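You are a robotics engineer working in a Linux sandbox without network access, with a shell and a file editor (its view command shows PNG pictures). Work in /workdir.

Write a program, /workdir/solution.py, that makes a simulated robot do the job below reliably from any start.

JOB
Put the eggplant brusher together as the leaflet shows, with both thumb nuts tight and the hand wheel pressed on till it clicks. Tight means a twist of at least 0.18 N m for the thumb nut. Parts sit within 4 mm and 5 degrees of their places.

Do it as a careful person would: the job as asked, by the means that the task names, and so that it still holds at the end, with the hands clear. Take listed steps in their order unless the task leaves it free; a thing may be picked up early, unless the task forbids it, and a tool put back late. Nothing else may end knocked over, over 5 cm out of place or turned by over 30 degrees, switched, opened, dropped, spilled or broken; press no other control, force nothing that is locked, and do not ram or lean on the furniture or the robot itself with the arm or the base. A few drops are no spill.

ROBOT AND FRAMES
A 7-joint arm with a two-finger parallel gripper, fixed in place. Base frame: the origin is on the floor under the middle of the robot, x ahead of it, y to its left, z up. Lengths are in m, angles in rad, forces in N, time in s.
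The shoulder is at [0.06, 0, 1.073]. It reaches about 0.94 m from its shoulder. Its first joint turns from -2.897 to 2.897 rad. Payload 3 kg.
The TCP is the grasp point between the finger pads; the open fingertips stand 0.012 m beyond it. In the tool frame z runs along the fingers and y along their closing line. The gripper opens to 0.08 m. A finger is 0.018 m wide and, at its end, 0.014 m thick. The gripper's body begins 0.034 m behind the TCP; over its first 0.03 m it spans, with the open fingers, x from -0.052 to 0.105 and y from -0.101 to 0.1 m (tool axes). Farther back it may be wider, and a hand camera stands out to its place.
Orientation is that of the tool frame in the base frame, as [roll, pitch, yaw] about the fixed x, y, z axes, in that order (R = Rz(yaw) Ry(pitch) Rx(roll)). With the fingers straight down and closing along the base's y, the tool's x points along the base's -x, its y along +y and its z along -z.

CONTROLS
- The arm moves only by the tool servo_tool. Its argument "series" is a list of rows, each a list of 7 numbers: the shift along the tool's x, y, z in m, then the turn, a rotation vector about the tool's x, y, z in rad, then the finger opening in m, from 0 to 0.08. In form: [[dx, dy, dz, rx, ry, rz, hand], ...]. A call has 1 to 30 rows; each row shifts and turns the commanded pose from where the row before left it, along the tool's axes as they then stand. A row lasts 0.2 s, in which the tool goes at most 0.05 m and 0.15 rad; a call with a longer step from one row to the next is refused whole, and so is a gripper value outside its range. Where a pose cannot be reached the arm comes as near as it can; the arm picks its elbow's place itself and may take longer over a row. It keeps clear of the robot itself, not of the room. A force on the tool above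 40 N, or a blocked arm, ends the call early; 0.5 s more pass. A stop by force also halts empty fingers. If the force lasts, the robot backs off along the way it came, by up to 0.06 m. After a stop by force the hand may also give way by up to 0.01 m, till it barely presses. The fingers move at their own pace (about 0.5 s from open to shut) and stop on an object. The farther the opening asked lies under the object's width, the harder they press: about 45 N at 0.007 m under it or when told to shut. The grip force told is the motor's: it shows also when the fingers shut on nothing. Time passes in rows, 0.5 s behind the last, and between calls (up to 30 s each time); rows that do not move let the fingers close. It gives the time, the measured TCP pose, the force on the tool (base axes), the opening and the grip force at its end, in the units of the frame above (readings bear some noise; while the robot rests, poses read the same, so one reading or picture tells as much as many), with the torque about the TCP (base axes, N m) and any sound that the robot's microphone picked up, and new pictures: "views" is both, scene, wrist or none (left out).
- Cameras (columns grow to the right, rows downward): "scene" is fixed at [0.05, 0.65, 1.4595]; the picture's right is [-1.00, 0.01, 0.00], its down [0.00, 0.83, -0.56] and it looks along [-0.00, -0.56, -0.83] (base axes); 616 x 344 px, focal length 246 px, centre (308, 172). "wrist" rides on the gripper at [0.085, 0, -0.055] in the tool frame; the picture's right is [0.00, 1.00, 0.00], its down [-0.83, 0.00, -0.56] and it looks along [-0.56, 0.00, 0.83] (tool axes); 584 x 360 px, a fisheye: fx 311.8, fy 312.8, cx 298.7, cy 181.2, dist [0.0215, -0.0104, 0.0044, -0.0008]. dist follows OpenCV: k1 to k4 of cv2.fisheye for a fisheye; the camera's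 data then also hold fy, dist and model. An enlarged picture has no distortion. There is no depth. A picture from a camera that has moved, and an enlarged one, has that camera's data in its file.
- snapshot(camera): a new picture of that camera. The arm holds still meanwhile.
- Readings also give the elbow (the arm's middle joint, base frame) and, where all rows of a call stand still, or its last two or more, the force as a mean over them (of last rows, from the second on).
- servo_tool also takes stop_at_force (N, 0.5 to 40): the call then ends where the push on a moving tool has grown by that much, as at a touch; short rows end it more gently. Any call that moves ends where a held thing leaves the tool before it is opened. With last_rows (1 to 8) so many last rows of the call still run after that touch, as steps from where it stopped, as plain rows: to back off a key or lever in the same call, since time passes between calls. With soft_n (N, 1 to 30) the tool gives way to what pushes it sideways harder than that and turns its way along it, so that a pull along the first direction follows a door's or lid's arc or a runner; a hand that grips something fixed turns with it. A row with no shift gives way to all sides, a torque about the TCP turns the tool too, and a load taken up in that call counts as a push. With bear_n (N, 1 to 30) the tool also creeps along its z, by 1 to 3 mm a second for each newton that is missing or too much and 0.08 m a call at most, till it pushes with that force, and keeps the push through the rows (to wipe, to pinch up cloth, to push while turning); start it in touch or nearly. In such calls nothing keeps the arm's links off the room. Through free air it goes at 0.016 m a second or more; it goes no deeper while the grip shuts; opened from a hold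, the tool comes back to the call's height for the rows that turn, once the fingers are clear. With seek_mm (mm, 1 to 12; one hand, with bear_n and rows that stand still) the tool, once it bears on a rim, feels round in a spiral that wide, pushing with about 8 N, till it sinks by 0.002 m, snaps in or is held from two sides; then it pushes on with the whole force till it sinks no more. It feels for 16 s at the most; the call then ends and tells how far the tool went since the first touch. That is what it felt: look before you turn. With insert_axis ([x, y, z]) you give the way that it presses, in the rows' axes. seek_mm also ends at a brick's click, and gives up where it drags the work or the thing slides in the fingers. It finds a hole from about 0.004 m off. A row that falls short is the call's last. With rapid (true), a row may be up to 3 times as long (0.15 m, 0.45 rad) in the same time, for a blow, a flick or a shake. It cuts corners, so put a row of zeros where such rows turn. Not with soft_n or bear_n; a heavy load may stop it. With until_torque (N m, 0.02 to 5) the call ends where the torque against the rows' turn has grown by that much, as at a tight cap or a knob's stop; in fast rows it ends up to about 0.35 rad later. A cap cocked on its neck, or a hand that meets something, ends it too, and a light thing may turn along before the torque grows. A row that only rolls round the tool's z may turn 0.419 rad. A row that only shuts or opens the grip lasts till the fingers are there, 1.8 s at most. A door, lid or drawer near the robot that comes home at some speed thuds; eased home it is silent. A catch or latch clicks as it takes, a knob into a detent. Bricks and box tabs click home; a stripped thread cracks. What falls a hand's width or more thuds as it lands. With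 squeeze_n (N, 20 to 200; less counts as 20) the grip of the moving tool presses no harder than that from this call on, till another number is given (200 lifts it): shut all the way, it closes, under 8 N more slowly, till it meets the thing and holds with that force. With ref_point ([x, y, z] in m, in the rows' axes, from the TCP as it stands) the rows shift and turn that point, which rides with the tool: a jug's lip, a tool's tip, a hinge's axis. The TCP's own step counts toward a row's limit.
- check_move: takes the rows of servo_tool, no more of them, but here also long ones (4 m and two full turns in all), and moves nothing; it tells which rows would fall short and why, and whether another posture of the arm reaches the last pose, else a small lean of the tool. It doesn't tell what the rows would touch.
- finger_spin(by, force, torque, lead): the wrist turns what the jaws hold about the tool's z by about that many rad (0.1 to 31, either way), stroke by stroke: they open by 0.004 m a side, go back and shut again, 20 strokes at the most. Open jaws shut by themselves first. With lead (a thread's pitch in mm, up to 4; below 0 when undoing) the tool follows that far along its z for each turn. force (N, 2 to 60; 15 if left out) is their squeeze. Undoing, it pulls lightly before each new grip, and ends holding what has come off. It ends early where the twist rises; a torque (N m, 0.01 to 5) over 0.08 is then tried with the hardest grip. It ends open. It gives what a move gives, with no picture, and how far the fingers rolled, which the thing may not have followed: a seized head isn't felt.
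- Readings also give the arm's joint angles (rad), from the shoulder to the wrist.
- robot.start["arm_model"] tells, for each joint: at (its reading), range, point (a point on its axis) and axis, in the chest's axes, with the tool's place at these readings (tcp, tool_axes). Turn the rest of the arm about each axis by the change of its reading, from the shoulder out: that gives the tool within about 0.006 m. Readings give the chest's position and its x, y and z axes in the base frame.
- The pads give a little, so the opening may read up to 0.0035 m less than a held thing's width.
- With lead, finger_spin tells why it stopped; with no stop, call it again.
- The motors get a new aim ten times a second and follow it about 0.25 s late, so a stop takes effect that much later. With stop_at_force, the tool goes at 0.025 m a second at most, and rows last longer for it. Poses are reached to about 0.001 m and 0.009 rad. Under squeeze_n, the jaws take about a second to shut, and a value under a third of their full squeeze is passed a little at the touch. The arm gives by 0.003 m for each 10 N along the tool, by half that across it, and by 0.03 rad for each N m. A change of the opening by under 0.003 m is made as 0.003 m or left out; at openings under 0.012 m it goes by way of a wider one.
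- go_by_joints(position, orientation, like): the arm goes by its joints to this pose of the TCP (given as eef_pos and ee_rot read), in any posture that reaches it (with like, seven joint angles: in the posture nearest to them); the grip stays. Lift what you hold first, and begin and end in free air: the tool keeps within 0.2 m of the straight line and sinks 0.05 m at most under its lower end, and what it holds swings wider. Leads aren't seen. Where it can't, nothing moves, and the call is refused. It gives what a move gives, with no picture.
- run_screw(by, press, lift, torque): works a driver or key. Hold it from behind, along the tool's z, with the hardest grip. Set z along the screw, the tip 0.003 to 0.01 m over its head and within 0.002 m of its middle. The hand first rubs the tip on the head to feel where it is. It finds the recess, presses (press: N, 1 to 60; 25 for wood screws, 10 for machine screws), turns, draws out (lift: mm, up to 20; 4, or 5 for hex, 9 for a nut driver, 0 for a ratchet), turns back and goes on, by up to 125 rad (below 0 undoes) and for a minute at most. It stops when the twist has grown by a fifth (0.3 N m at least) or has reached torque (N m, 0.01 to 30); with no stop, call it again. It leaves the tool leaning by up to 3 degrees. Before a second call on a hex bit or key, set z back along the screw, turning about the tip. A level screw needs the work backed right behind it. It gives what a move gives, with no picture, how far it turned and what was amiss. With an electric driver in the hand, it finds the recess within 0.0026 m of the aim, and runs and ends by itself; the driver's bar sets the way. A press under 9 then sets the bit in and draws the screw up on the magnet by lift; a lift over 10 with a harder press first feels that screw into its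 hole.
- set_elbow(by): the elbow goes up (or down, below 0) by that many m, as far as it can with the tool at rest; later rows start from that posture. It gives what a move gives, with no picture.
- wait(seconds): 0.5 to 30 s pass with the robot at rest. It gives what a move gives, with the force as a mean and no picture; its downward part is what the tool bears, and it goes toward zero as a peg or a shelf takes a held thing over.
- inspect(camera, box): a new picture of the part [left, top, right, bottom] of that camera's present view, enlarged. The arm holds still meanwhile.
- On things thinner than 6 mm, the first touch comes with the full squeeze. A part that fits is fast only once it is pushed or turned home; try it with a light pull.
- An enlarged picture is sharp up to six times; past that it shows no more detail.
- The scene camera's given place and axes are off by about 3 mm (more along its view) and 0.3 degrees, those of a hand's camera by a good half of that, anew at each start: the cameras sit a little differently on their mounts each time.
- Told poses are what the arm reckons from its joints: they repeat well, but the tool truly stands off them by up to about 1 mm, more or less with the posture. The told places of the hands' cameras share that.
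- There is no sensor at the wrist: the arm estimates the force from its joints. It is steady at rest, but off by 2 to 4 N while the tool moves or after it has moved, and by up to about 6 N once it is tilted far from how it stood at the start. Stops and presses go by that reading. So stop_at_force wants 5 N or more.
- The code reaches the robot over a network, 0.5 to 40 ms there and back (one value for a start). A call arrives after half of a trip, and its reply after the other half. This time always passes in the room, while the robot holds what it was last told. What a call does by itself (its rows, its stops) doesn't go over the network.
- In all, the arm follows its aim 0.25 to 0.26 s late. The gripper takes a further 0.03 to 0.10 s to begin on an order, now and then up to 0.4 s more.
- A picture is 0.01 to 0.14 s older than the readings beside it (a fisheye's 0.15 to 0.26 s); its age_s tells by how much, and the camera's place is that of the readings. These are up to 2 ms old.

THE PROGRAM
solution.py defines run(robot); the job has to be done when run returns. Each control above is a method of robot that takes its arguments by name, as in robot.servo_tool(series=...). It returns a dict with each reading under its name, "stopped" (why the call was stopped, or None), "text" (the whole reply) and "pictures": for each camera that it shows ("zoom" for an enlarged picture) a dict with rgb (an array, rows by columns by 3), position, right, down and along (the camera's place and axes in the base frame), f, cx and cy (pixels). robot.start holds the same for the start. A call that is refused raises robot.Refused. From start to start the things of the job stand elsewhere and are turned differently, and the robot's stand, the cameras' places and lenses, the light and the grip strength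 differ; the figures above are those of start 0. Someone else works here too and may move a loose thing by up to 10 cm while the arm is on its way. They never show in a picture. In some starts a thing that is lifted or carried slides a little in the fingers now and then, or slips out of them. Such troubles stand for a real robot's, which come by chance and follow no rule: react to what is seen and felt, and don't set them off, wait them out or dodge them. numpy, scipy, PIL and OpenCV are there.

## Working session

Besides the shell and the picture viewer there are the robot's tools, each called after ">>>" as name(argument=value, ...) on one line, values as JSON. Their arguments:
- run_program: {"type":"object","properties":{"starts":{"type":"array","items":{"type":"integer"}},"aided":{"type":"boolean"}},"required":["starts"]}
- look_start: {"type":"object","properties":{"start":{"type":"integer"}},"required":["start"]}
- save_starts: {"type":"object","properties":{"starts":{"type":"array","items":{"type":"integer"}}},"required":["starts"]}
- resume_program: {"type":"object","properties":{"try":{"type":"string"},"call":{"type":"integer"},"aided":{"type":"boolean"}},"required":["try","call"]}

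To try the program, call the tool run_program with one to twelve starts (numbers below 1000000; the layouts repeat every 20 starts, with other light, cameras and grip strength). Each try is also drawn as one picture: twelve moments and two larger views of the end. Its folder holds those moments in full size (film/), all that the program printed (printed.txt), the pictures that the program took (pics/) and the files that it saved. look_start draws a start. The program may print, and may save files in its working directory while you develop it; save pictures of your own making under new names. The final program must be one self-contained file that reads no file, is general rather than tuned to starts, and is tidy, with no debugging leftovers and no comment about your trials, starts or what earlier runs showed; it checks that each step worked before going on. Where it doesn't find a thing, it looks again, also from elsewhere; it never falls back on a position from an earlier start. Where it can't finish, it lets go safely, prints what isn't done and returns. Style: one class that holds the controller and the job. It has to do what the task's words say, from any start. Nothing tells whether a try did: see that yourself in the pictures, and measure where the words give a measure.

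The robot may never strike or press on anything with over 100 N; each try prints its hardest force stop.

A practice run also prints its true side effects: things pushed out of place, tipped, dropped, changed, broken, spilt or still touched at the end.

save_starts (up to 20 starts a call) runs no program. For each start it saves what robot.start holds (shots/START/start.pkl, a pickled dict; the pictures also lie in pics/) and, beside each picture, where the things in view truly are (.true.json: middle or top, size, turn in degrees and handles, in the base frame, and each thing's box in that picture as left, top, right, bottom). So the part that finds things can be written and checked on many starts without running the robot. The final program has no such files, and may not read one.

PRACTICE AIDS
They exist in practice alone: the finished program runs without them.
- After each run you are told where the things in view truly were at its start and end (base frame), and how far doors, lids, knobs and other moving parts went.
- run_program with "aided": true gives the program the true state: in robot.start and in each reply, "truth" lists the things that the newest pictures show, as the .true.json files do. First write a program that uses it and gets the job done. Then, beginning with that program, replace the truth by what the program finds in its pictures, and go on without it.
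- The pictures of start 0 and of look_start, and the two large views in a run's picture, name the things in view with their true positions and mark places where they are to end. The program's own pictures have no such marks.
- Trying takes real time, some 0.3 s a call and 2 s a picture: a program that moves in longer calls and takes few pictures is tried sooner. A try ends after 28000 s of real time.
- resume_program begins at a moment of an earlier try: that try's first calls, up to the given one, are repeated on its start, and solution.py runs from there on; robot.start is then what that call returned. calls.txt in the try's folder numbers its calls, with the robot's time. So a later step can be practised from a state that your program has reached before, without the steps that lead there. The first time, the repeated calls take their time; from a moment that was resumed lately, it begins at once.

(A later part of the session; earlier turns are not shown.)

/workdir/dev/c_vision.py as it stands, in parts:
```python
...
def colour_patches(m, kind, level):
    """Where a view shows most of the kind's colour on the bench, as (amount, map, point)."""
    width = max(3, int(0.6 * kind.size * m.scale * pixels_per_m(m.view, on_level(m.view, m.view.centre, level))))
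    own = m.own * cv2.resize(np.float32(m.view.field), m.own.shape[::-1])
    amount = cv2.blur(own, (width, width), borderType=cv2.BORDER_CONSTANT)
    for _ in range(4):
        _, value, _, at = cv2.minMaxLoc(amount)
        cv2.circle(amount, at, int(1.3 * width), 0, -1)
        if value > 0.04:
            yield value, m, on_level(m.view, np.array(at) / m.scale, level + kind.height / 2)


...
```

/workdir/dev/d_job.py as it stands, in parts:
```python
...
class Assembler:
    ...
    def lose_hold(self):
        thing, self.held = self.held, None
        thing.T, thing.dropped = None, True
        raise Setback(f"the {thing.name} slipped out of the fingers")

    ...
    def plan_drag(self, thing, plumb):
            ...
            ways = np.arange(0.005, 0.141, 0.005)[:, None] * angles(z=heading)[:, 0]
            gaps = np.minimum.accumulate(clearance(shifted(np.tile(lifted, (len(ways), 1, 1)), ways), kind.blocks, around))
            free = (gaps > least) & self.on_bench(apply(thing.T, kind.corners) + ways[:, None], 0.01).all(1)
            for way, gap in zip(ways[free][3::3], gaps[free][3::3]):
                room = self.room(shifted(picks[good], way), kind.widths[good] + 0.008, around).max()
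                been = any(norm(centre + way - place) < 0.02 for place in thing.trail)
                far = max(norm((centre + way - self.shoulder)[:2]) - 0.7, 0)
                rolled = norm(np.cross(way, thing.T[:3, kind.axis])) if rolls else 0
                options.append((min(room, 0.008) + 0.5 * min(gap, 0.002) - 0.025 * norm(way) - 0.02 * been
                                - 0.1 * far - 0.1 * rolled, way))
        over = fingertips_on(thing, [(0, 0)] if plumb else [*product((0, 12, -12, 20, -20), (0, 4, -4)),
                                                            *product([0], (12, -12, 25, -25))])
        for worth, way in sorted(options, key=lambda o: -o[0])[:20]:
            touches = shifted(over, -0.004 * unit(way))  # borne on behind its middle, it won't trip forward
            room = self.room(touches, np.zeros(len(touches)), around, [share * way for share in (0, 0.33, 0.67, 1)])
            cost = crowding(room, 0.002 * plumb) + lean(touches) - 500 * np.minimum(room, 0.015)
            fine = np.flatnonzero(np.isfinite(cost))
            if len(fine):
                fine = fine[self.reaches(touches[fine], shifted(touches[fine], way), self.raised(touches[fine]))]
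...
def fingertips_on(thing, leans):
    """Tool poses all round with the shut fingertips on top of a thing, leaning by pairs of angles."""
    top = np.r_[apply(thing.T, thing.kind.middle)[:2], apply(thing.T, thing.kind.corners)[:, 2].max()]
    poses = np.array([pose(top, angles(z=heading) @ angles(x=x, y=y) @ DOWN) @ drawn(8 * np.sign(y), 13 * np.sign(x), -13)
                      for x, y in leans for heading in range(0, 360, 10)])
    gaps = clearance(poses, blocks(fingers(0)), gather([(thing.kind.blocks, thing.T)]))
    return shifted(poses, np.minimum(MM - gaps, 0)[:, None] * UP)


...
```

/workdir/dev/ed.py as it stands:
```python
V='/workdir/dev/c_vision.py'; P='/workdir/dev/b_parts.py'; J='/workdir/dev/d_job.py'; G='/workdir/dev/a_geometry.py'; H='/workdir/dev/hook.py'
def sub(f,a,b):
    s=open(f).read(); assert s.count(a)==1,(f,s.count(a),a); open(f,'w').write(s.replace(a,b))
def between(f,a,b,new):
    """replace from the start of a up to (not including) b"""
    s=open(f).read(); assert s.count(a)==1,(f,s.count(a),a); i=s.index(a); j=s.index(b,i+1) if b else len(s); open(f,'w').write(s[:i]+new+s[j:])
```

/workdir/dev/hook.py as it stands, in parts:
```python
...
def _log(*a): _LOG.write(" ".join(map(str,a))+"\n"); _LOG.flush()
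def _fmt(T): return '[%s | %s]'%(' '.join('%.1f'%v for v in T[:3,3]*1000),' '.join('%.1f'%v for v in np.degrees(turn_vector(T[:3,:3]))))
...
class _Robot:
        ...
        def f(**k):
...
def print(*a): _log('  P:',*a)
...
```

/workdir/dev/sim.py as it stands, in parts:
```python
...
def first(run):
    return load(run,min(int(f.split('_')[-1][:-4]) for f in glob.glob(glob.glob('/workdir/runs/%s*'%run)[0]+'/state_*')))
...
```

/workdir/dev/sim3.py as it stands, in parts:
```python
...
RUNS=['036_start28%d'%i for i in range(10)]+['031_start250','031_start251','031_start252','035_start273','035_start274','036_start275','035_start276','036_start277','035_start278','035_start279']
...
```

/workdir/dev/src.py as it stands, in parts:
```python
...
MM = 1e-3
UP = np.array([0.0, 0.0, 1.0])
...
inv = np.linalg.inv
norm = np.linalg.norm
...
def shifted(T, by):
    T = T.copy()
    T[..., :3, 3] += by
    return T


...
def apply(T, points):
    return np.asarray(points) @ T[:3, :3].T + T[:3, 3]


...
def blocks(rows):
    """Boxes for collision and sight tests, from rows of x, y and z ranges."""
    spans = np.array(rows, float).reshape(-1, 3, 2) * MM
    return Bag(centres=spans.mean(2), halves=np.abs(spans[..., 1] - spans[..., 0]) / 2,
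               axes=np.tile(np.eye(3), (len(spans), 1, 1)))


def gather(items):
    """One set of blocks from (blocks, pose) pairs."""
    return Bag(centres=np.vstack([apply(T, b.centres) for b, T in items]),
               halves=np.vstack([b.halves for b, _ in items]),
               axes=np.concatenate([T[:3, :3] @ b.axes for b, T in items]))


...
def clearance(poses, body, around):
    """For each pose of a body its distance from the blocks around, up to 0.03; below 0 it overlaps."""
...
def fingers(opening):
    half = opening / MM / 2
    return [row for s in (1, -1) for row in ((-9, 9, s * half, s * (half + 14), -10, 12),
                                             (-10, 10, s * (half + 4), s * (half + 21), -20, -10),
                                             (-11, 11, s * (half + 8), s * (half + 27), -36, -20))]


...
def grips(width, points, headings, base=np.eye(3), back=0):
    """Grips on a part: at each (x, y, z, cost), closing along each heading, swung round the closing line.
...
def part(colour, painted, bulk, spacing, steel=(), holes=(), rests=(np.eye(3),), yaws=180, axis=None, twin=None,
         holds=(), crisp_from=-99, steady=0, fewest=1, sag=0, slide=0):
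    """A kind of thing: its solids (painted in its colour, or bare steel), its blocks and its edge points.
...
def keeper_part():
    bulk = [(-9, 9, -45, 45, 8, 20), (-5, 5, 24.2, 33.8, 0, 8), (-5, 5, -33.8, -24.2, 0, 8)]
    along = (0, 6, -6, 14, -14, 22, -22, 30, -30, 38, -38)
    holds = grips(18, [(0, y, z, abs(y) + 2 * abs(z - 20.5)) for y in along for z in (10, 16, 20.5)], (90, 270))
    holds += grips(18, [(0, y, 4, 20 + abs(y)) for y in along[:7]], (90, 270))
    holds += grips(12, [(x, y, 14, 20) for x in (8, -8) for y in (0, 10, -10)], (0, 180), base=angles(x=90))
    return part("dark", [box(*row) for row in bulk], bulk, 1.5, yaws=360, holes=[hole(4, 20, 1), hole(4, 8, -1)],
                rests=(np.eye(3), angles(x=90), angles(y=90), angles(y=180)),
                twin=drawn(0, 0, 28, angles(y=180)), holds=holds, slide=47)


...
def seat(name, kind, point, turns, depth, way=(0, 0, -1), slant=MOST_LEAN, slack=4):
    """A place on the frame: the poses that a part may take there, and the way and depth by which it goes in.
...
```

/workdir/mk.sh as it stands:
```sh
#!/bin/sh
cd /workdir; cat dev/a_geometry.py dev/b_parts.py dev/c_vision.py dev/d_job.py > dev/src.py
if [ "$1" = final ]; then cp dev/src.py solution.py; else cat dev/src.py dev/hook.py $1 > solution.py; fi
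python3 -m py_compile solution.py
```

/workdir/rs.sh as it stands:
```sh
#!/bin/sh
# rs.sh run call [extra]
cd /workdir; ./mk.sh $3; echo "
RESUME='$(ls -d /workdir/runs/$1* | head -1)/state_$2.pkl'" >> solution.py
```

View /workdir/v/a.png

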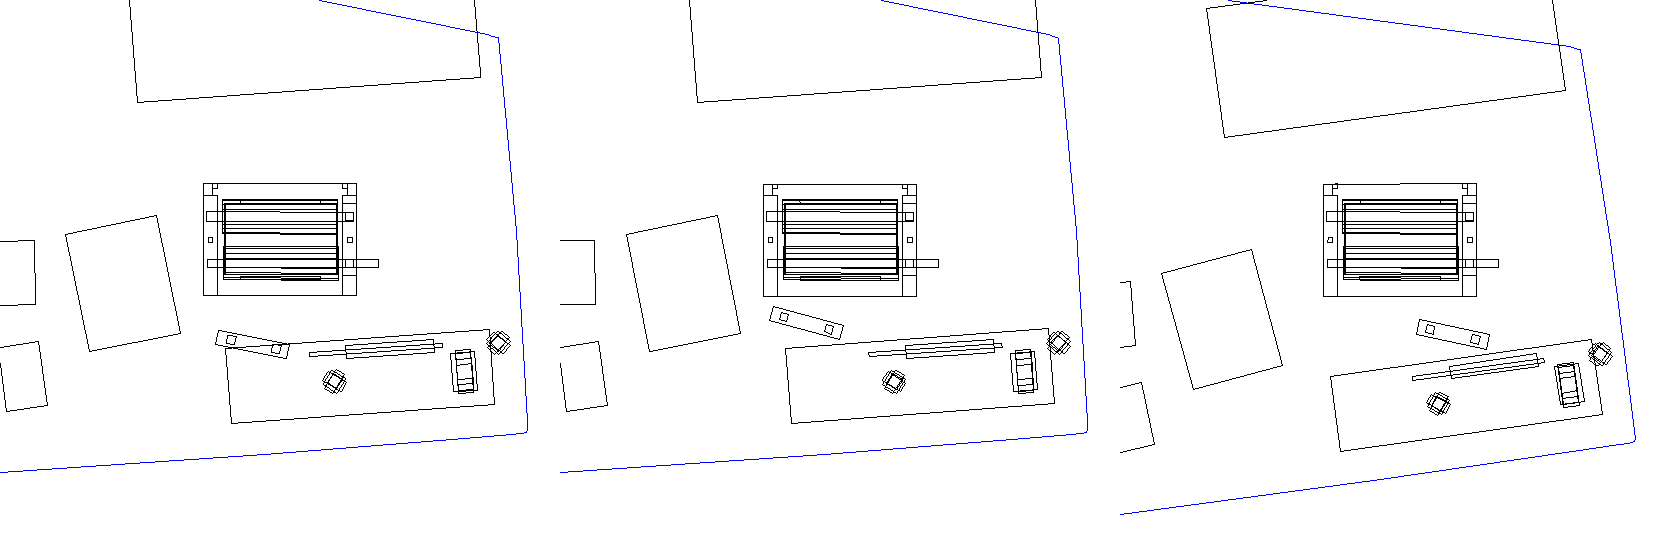

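```bash
cd /workdir && export OMP_NUM_THREADS=1 && python3 - <<'E'
exec(open('dev/ed.py').read())
sub(J,"""    gaps = clearance(poses, blocks(fingers(0)), gather([(thing.kind.blocks, thing.T)]))
    return shifted(poses, np.minimum(MM - gaps, 0)[:, None] * UP)
""","""    for _ in range(4):
        gaps = clearance(poses, blocks(fingers(0)), gather([(thing.kind.blocks, thing.T)]))
        poses = shifted(poses, np.minimum(MM - gaps, 0)[:, None] * UP)
    return poses
""")
sub(P,"""    return part("dark",""","""    holds += grips(67.6, [(0, 0, z, 30) for z in (-2, -5)], (0, 180))  # over both lugs
    return part("dark",""")
E
sed -n 340,427p dev/c_vision.py; ./rs.sh 039_start295 349
```

```text
def first_guesses(maps, kind, level, heights, wanted):
    """The most promising poses at the patches of a kind's colour; wanted tells which points are worth a try."""
    def promise(T, height):
        filled, seen = agreement(maps, kind, T)
        return filled + favour(kind, T) + 0.1 * min(seen, 1.5) - 0.5 * abs(height), T

    tried, starts = [], []
    for _, m, point in sorted((p for m in maps for p in colour_patches(m, kind, level)), key=lambda p: -p[0]):
        if not wanted(point) or len(tried) == 10 or sum(norm(point - p) < kind.size / 2 for p in tried) > 1:
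            continue
        tried.append(point)
        for T in likely_poses(m, kind, point, level):
            middle = apply(T, kind.middle)
            u, v = np.clip(project(m.view, middle), 0, np.array(m.view.shape[::-1]) - 1).astype(int)
            ray = m.view.T[:3, 3] - middle
            if m.view.field[v, u]:
                starts.append(max((promise(shifted(T, ray * h / ray[2]), h) for h in heights), key=lambda s: s[0]))
    starts.sort(key=lambda s: -s[0])
    return [T for value, T in starts[:6] if value > max(starts[0][0] - 0.2, 0.15)]


def detect(views, kind, others, level, spread, heights=(0,), guess=None, least=FOUND, thorough=False, avoid=(),
           like=None):
    """Searches the views for a thing of a kind; the best find with at least some score, if there is one.

    With a guess of its pose it looks only near that, else anywhere but near the points to avoid.
    like: an earlier pose of a thing that can't have been turned right round since.
    """
    def wanted(point):
        if guess is None:
            return all(norm((point - other)[:2]) > kind.size / 2 for other in avoid)
        return norm((point - apply(guess, kind.middle))[:2]) < 0.03 + kind.size / 2

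    def possible(fit):
        sunk = spread is LOOSE and apply(fit.T, kind.corners)[:, 2].min() < level - 0.012
        return not sunk and has_room(kind, fit.T, others)

    def merit(fit):
        return fit.score + 0.1 * min(fit.seen, 1.5) - 0.3 * (not possible(fit))

    maps = [shrink(v, kind, others, level) for v in views]
    starts = first_guesses(maps, kind, level, heights, wanted) + [guess] * (guess is not None)
    if not starts:
        return None
    best = max((measure(views, maps, kind, T, others, spread) for T in starts), key=merit)
    if spread is LOOSE and least < SURE and (thorough or 0.3 < best.score < SURE):
        best = jostle(views, maps, kind, best, others, merit)
    if kind.twin is not None:
        around = [(t.kind.blocks, t.T) for t in others]
        gain = edge_tally(views, kind, best.T @ kind.twin, around) - edge_tally(views, kind, best.T, around)
        if gain[0] > 0.4 * gain[1] if like is None else attitude_gap(kind, best.T, like) > 90:
            best = measure(views, maps, kind, best.T @ kind.twin, others, spread)
    return best if best.score > least and best.seen > 0.3 and possible(best) else None


def follow_hold(view, kind, known, tool, around, doubt):
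    """The pose of a thing between the fingers, and the share of its edges that bear it out.

    It counts as still at the known pose unless another fits better by the doubt, and by more the less that
    one lies straight below it.
    """
    def share(T):
        matched, count = edge_tally([view], kind, T, around)
        return matched / max(count, expected, 1)

    def worth(T):
        slide = apply(T @ inv(known), tool[:3, 3]) - tool[:3, 3]
        odd = norm(slide - UP * min(slide[2], 0)) / MM + attitude_gap(kind, T, known) / (1 + sag / 2)
        return share(T) - min(0.015 * odd, 0.12)

    expected, sag = edge_tally([view], kind, known, around)[1], kind.sag
    firm = fit_edges([view], kind, known, tool, (0.3, 0.3, 0.3, 0.4, 0.5, 0.4), around, (1.5, 1, 0.6))[0]
    starts = [drawn(0, 0, z, angles(x=tip)) for tip, z in product({0, sag, -sag}, (0, 4, 8))]
    fits = [fit_edges([view], kind, tool @ start @ inv(tool) @ known, tool, (1, 0.5, 3, 1 + sag, 2, 1), around,
                      (3, 2.5, 1.5, 1, 0.6, 0.4))[0] for start in starts]
    starts = [drawn(0, 0, 0, angles(y=swing)) for swing in (0, 8, -8)]
    if max(map(share, fits)) < 0.65:
        starts += [drawn(x, 0, z, angles(y=swing)) for x, z, swing in product((0, 7, -7), (0, 6), (0, 15, -15, 28, -28))]
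    fits += [fit_edges([view], kind, tool @ start @ inv(tool) @ known, tool, (4, 0.5, 4, 1 + sag, 8, 1), around)[0]
             for start in starts]
    if max(map(share, fits)) < 0.8:
        fits += [fit_edges([view], kind, known @ drawn(0, way * y, 0), tool, (4, 0.5, 4, 1, 4, 1), around)[0]
                 for y in range(12, kind.slide + 1, 7) for way in (1, -1)]
    slid = max(fits, key=worth)
    T = slid if worth(slid) > max(share(firm) + doubt, 0.3) else firm
    return T, share(T)
```

>>> resume_program(try="039_start295", call=349, aided=true)

```text
start 295: the program ran to its end; ended at 1714 s after 549 calls; force stops 0; side effects: none; picture: runs/041_start295/film.png
truly, at the start (base frame, m): brusher frame middle [0.525, 0.411, 0.791], turned -49.0 degrees; dirt pan middle [0.69, 0.288, 0.751], turned -52.0 degrees; drive brush middle [0.338, 0.556, 0.769], turned -38.0 degrees; short brush middle [0.382, 0.502, 0.769], turned -38.0 degrees; bearing keeper middle [0.404, 0.351, 0.754], turned 29.0 degrees; bearing keeper middle [0.261, 0.414, 0.75], turned -138.0 degrees; splash guard middle [0.499, 0.231, 0.79], turned -45.0 degrees; thumb nut middle [0.606, 0.122, 0.749], turned -95.0 degrees; thumb nut middle [0.435, 0.244, 0.756], turned 169.0 degrees; hand wheel middle [0.551, 0.129, 0.775], turned -135.0 degrees; fittings board middle [0.462, 0.224, 0.752], turned -45.0 degrees; roller rest middle [0.355, 0.524, 0.747], turned -38.0 degrees
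truly, at the end (base frame, m): brusher frame middle [0.575, 0.419, 0.791], turned -64.0 degrees; dirt pan middle [0.576, 0.419, 0.761], turned 116.0 degrees; drive brush middle [0.555, 0.394, 0.801], turned -154.0 degrees; short brush middle [0.6, 0.433, 0.801], turned 26.0 degrees; bearing keeper middle [0.538, 0.497, 0.817], turned 117.0 degrees; bearing keeper middle [0.613, 0.342, 0.817], turned 116.0 degrees; splash guard middle [0.629, 0.446, 0.812], turned 116.0 degrees; thumb nut middle [0.613, 0.341, 0.835], turned 41.0 degrees; thumb nut middle [0.537, 0.498, 0.835], turned -68.0 degrees; hand wheel middle [0.6, 0.302, 0.801], turned -154.0 degrees; brusher leaflet middle [0.757, 0.572, 0.873], turned -45.0 degrees; fittings board middle [0.462, 0.224, 0.752], turned -45.0 degrees; roller rest middle [0.355, 0.523, 0.747], turned -38.0 degrees
truly, parts that move: brown mailer right inner wall turns from 90 (shut) to 0 (open) degrees: -0 at the start, -0 to -0 on the way, -0 at the end; brown mailer right wall top turns from 90 (shut) to 0 (open) degrees: -0 at the start, -0 to -0 on the way, -0 at the end; brown mailer right front ear turns from 90 (shut) to 0 (open) degrees: -0 at the start, -0 to -0 on the way, -0 at the end
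```

```bash
cd /workdir && sed -n '/left keeper try 0/,/right thumb nut try 0/p' runs/041_start295/log.txt | cut -c1-140; cp runs/041_start295/printed.txt /tmp/p.txt
```

```text
--- left keeper try 0 at #349
locate #349-356 1.9s keeper tilt 180.0 z 20.0 err [ 0.3 -0.2  0.5] d2
plan_seat #356-356 0.0s keeper none
plan_aside #356-356 1.7s keeper none
plan_drag #356-356 0.5s way [ 13. -15.   0.] lean 0 cost 144
  still_there #359-361 0.1s [0.5 0.7 0.2 | -0.0 -0.0 -0.1]q0.76 f0.76 seen 0.88 d3
drag #356-367 0.2s 
locate #367-374 2.0s keeper tilt 180.0 z 19.9 err [0.5 0.2 0.5] d5
plan_seat #374-374 0.0s keeper none
plan_aside #374-374 1.8s keeper none
plan_drag #374-374 0.5s way [ 13. -15.   0.] lean 0 cost 144
  still_there #377-379 0.1s [0.3 0.8 0.2 | -0.0 -0.0 0.1]q0.77 f0.79 seen 0.95 d6
drag #374-385 0.2s 
locate #385-392 2.0s keeper tilt 180.0 z 19.9 err [-0.4 -0.   0.5] d8
plan_seat #392-392 0.0s keeper none
plan_aside #392-392 1.8s keeper none
plan_pull #392-392 2.6s leeway 12.9 at [-87. -59.  70.] move [14.6 12.8 -0.0 | -0.0 -0.0 -1.6]
  still_there #395-397 0.2s [-0.1 -0.3 0.3 | -0.0 -0.1 -0.0]q0.88 f0.88 seen 0.92 d9
locate #404-412 2.6s frame tilt 0.0 z -0.0 err [0.7 0.9 0.5] d11
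shift_frame #392-412 2.8s [539.7 409.9 740.5 | 0.0 0.0 -50.8]
locate #412-419 1.8s keeper tilt 180.0 z 19.9 err [-0.2  0.1  0.5] d13
plan_seat #419-419 0.0s keeper none
plan_aside #419-419 1.6s keeper none
plan_drag #419-419 0.8s way [ 13. -15.   0.] lean 0 cost 133
  still_there #422-424 0.1s [0.1 0.6 0.2 | -0.0 -0.0 0.1]q0.78 f0.79 seen 0.98 d14
drag #419-430 0.2s 
locate #430-437 1.8s keeper tilt 180.0 z 19.9 err [0.  0.3 0.5] d16
plan_seat #437-437 0.0s keeper none
plan_aside #437-437 1.7s keeper none
plan_drag #437-437 1.7s way [-64.  71.   0.] lean 20 cost 121
  still_there #440-442 0.1s [0.0 -1.2 0.1 | 0.0 -0.0 0.1]q0.84 f0.11 seen 0.15 d17
drag #437-448 0.2s 
locate #448-455 1.4s keeper tilt 180.0 z 20.0 err [ 0.1 -0.1  0.5] d19
plan_seat #455-455 0.0s keeper none
plan_aside #455-455 1.7s keeper none
plan_drag #455-455 0.9s way [-16.  12.   0.] lean 0 cost 234
  still_there #458-460 0.1s [0.1 0.6 0.1 | -0.0 -0.0 0.0]q0.78 f0.79 seen 0.98 d20
drag #455-466 0.2s 
locate #466-473 2.1s keeper tilt 180.0 z 20.0 err [0.2 0.5 0.5] d22
plan_seat #473-473 0.0s keeper none
plan_aside #473-473 1.7s keeper none
plan_drag #473-473 0.7s way [-16.  12.   0.] lean 0 cost 234
  still_there #476-478 0.1s [0.1 0.7 0.1 | -0.0 -0.0 0.0]q0.78 f0.77 seen 0.97 d23
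drag #473-484 0.2s 
locate #484-491 1.6s keeper tilt 180.0 z 20.0 err [-0.3  0.4  0.5] d25
plan_seat #491-491 0.0s keeper none
plan_aside #491-491 1.4s keeper none
plan_pull #491-491 1.4s leeway 13.2 at [-87. -59.  70.] move [21.3 38.1 0.0 | 0.0 -0.0 -13.0]
  still_there #494-496 0.2s [0.3 -1.3 0.1 | 0.1 -0.0 -0.5]q0.82 f0.87 seen 0.92 d26
locate #503-511 2.4s frame tilt 0.0 z -0.1 err [0.1 0.2 0.5] d28
shift_frame #491-511 2.7s [577.1 420.2 740.5 | -0.0 -0.0 -64.4]
locate #511-518 1.8s keeper tilt 180.0 z 20.0 err [-0.3  0.4  0.5] d30
plan_seat #518-518 0.0s keeper none
plan_seat #518-518 0.0s keeper none
plan_aside #518-518 1.1s keeper cost 326 lean 0/0 at [0. 6. 4.] margin 8.0/8.0
  still_there #521-523 0.1s [-0.6 0.1 0.2 | -0.0 0.0 -0.0]q0.70 f0.78 seen 0.97 d31
  check_hold #526-528 0.4s REF gap 17.0 [-0.7 0.6 1.4 | -0.0 -0.7 0.3] q0.93 d32
pick #518-529 0.5s 
  check_hold #530-532 0.3s firm gap 17.0 [-0.2 -0.3 -0.1 | 0.2 0.2 -0.0] q0.96 d33
set_down #529-537 0.5s 
locate #537-544 7.0s keeper tilt 180.0 z 20.0 err [-0.3  0.3  0.5] d35
plan_seat #544-544 0.0s keeper none
plan_seat #544-544 0.2s keeper cost 69 lean 45/45 at [ 0.  6. 20.] margin 12.0/8.0
plan_aside #544-544 0.7s keeper cost 259 lean 30/60 at [0. 0. 4.] margin 5.0/8.0
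   #546 go_by_joints REFUSED it found no way there; nothing moved
  still_there #548-550 0.1s [-0.6 -0.5 0.2 | -0.1 -0.0 0.0]q0.83 f0.82 seen 0.96 d36
  check_hold #553-555 0.3s REF gap 17.3 [-0.1 0.5 0.7 | -0.0 0.1 0.3] q0.93 d37
pick #544-556 0.4s 
   #557 servo_tool STOP stopped in row 4: the held thing left the tool; the commanded pose is now the measured one
set_down #556-557 SETBACK the keeper slipped out of the fingers
  P: the keeper slipped out of the fingers
recover #557-559 0.0s 
--- left keeper try 1 at #559
survey #559-569 3.4s fra:1 gua:1 boa:8 whe:1 kee:31 nut:1 nut:2 pac:2 pac:1 d40
locate #569-576 1.6s keeper tilt 180.0 z 19.9 err [  3.3  -1.3 -29.6] d42
plan_seat #576-576 0.0s keeper none
plan_seat #576-576 0.2s keeper cost 69 lean 45/45 at [ 0.  6. 20.] margin 12.0/8.0
plan_aside #576-576 0.7s keeper cost 260 lean 30/60 at [0. 0. 4.] margin 5.0/8.0
   #578 go_by_joints REFUSED it found no way there; nothing moved
  still_there #580-582 0.1s [0.1 -0.1 0.4 | -0.0 -0.0 0.2]q0.81 f0.76 seen 0.79 d43
  check_hold #585-587 0.2s REF gap 17.3 [-0.5 0.4 0.7 | 0.2 0.1 0.1] q0.93 d44
pick #576-588 0.4s 
  check_hold #590-592 0.3s firm gap 17.3 [0.3 0.2 0.4 | 0.1 -0.4 0.2] q0.83 d45
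set_down #588-597 0.4s 
locate #597-604 1.4s keeper tilt 90.0 z 45.0 err [0.4 0.6 0.5] d47
plan_seat #604-604 0.3s keeper cost 60 lean 60/30 at [ 0.  0. 20.] margin 12.0/8.0
  still_there #607-609 0.1s [0.7 -0.1 -0.6 | 0.1 0.2 0.0]q0.67 f0.60 seen 1.00 d48
  check_hold #612-614 0.5s REF gap 17.3 [-0.8 0.4 0.6 | 0.3 0.0 0.0] q0.78 d49
pick #604-615 0.7s 
  sight_frame #618-618 0.1s [-1.6 -0.2 0.0 | 0.0 0.0 -0.1]q0.69 f0.39 seen 0.30 d50
  check_hold #618-620 0.3s firm gap 17.3 [-0.6 0.1 -0.7 | 0.2 0.1 -0.0] q1.00 d51
  check_hold #622-624 0.3s firm gap 17.3 [-0.0 0.0 0.2 | 0.1 -0.0 -0.1] q0.93 d52
   #627 servo_tool STOP stopped in row 3: it sank and bears again, or is held from two sides; the commanded pose is now the measured one
   #627 servo_tool: the tool went since the first touch: [-0.0003, -0.001, -0.0224]
insert #625-628 0.0s short 4.2 force [0.9, 0.4, 0.6]
  sight_frame #638-638 1.4s [0.7 -0.4 -0.0 | 0.0 0.0 0.1]q0.58 f0.86 seen 0.84 d53
confirm #631-638 1.8s left keeper [-0.3 -0.1 0.1 | 0.1 -0.0 0.9] q0.90 f0.72 seen 1.72 d55
  P: The left keeper is in place.
--- right thumb nut try 0 at #638
```

```bash
cd /workdir && export OMP_NUM_THREADS=1 && python3 - <<'E'
exec(open('dev/ed.py').read())
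sub(J,"""                options.append((min(room, 0.008) + 0.5 * min(gap, 0.002) - 0.025 * norm(way) - 0.02 * been
                                - 0.1 * far - 0.1 * rolled, way))
""","""                if room > 0 or not plumb:
                    options.append((min(room, 0.008) + 0.5 * min(gap, 0.002) - 0.025 * norm(way) - 0.02 * been
                                    - 0.1 * far - 0.1 * rolled, way))
""")
E
ls runs/039_start301/film; cat > /tmp/t.py <<'E'
exec(open('/workdir/dev/sim3.py').read().rsplit('if __name__',1)[0])
ims=[cv2.imread(sorted(glob.glob('/workdir/runs/039_start%d/film/*'%s))[k]) for s,k in ((301,0),(290,0),(297,0),(298,0))]
print(ims[0].shape)
cv2.imwrite('/workdir/v/a.png',np.vstack([np.hstack(ims[:2]),np.hstack(ims[2:])]))
for i,run in enumerate(RUNS):
    a=first(run); o=a.outline; B=a.board.T; loc=apply(inv(B),np.c_[o,np.full(len(o),a.bench)])[:,:2]; sh=apply(inv(B),a.shoulder)[:2]; fr=apply(inv(B),a.frame.T[:3,3])[:2]
    print(i,'front %.0f right %.0f'%(loc[:,1].min()*1e3,loc[:,0].max()*1e3),'shoulder',np.round(sh*1e3),'frame',np.round(fr*1e3),len(o))
E
python3 /tmp/t.py
```

```text
00_0s.png
01_38s.png
02_83s.png
03_123s.png
04_175s.png
05_243s.png
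06_305s.png
07_421s.png
08_767s.png
09_944s.png
10_1105s.png
11_1234s.png
(400, 640, 3)
0 front -146 right 211 shoulder [ -97. -561.] frame [-64. 164.] 26
1 front -125 right 203 shoulder [-283. -555.] frame [-92. 185.] 17
2 front -89 right 207 shoulder [-177. -393.] frame [-71. 178.] 27
3 front -114 right 215 shoulder [ -37. -548.] frame [-20. 184.] 18
4 front -72 right 209 shoulder [-114. -521.] frame [-82. 226.] 28
5 front -89 right 206 shoulder [-225. -492.] frame [-77. 177.] 26
6 front -62 right 199 shoulder [-222. -415.] frame [-96. 237.] 23
7 front -112 right 188 shoulder [-202. -493.] frame [-78. 150.] 22
8 front -97 right 191 shoulder [-121. -539.] frame [-107.  191.] 23
9 front -106 right 206 shoulder [-187. -507.] frame [-84. 150.] 27
10 front -93 right 202 shoulder [-288. -372.] frame [-102.  189.] 22
11 front -89 right 206 shoulder [-226. -491.] frame [-68. 165.] 26
12 front -82 right 213 shoulder [-264. -515.] frame [-48. 213.] 18
13 front -115 right 216 shoulder [-145. -557.] frame [-76. 144.] 31
14 front -97 right 202 shoulder [-174. -448.] frame [-65. 170.] 20
15 front -89 right 208 shoulder [-126. -443.] frame [-88. 177.] 25
16 front -89 right 207 shoulder [-126. -494.] frame [-75. 196.] 23
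17 front -102 right 216 shoulder [  -8. -547.] frame [-69. 177.] 21
18 front -89 right 205 shoulder [-277. -392.] frame [-67. 195.] 23
19 front -90 right 206 shoulder [-218. -426.] frame [-58. 182.] 22
```

View /workdir/v/a.png

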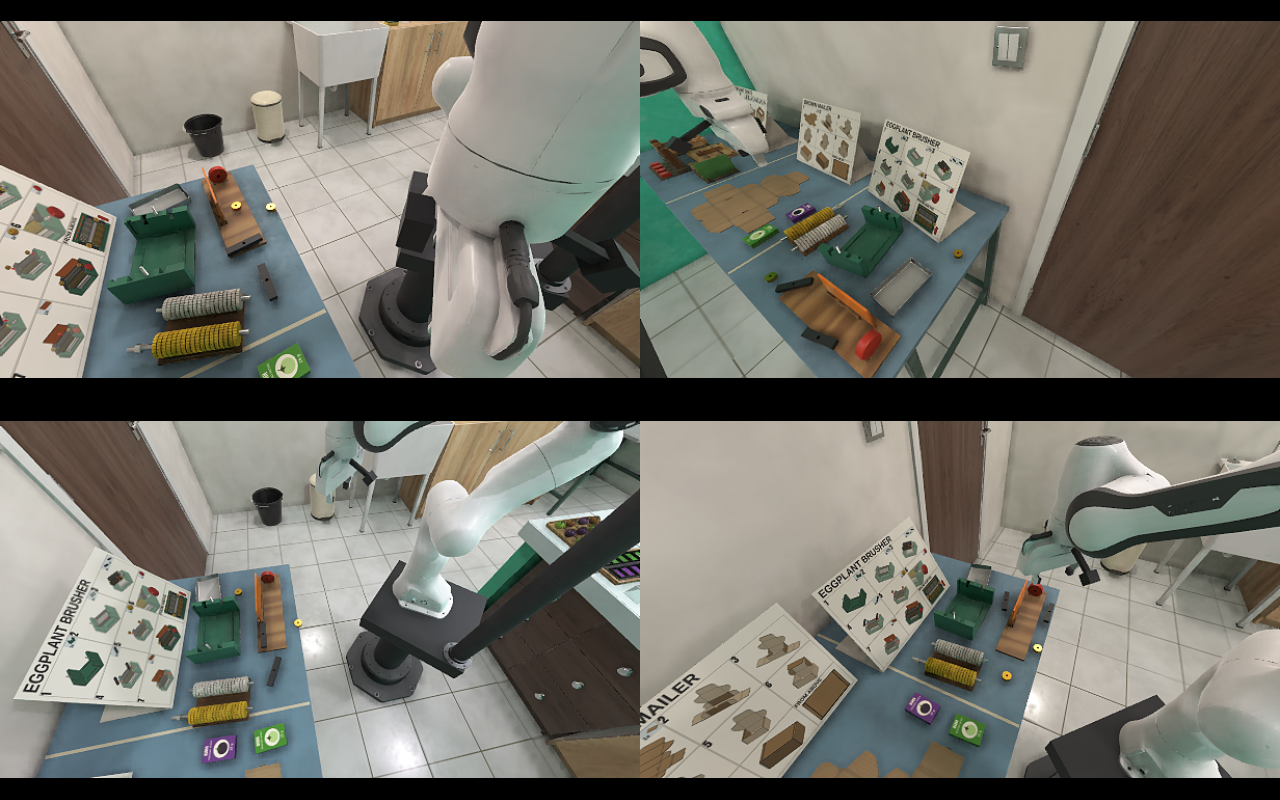

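```bash
cd /workdir && export OMP_NUM_THREADS=1 && cat > dev/x_drop.py <<'E'

# ---- experiment: drop the guard in its first carry
_DROP=[True]; STOP_AFTER=True
_oldcarry=Assembler.carry; _oldcall=Assembler.call
def _carry(s,target):
    if s.held is s.guard and _DROP[0]:
        _DROP[0]=False; rng=np.random.default_rng(int(abs(s.frame.T[0,3])*1e7))
        def call(control,**k):
            if control=='servo_tool':
                n=len(k['series']); i=int(rng.integers(1,max(min(n-1,13),2))); _log('   DROP at row %d of %d'%(i,n))
                k['series']=[r if j<i else r[:6]+[0.011] for j,r in enumerate(k['series'][:i+4])]
                del s.call; _oldcall(s,control,**k); s.aim=s.tool; s.lose_hold()
            return _oldcall(s,control,**k)
        s.call=call
    return _oldcarry(s,target)
Assembler.carry=_carry
_oldnm=Assembler.next_move
class _Done(Exception): pass
def _nm(s,t,seat):
    if t is s.guard and not _DROP[0] and STOP_AFTER:
        _log('LANDED frame',_fmt(inv(s.frame.T)@t.T),'board',_fmt(inv(s.board.T)@t.T))
        d={k:getattr(s,k) for k in('mount','bench','outline','station','centre','area','gains','camera','arm','chest','shoulder','lens','aim','opening')}
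        d['things']=[(t.T,t.seat and t.seat.name,t.home,t.dropped) for t in s.things]; d['leaflet']=s.leaflet.T; d['fixtures']=[f.T for f in s.fixtures]; d['n']=s.robot.n
        _pickle.dump(d,open('state_%d.pkl'%s.robot.n,'wb')); raise _Done()
    return _oldnm(s,t,seat)
Assembler.next_move=_nm
E
./mk.sh dev/x_drop.py; timeout 500 python3 dev/sim3.py 0 2 4 5 7 8 9 10 11 12 15 17 18 | cut -c1-200; tail -8 dev/sim3.py
```

```text
0 2 r0.580 moved 0/0 []
0 4 r0.747 moved 17/8 ['splash guard(t0): shift[ -3. -17.]/-8 ok0']
0 5 r0.686 moved 53/9 ['left keeper(t0): shift[50. 17.]/9 aside269 ok60']
0 7 r0.655 moved 0/0 []
0 8 r0.730 moved 0/0 []
0 9 r0.665 moved 0/0 []
0 10 r0.591 moved 0/0 []
0 11 r0.675 moved 20/0 ['left thumb nut(t0): shift[-16.  11.]/0 aside72 ok0']
0 12 r0.759 moved 0/0 []
0 15 r0.621 moved 0/0 []
0 17 r0.727 moved 0/0 []
0 18 r0.623 moved 0/0 []
        for s in SEATS:
            for a.tries in (0,):
                x=solve(a,s)
                if x[-1].startswith('ok'): break
                for t in a.things: t.trail=[]
            if not x[-1].startswith('ok'): out.append('FAIL '+s.name+' '+' '.join(x[-2:])); break
            if a.tries or any('shift' in y for y in x): out.append('%s(t%d): %s'%(s.name,a.tries,' '.join(x)))
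        print(rot,i,'r%.3f'%r,'moved %.0f/%.0f'%(norm((a.frame.T-a.station)[:3,3])*1000,attitude_gap(a.frame.kind,a.frame.T,a.station)),out,flush=True)
```

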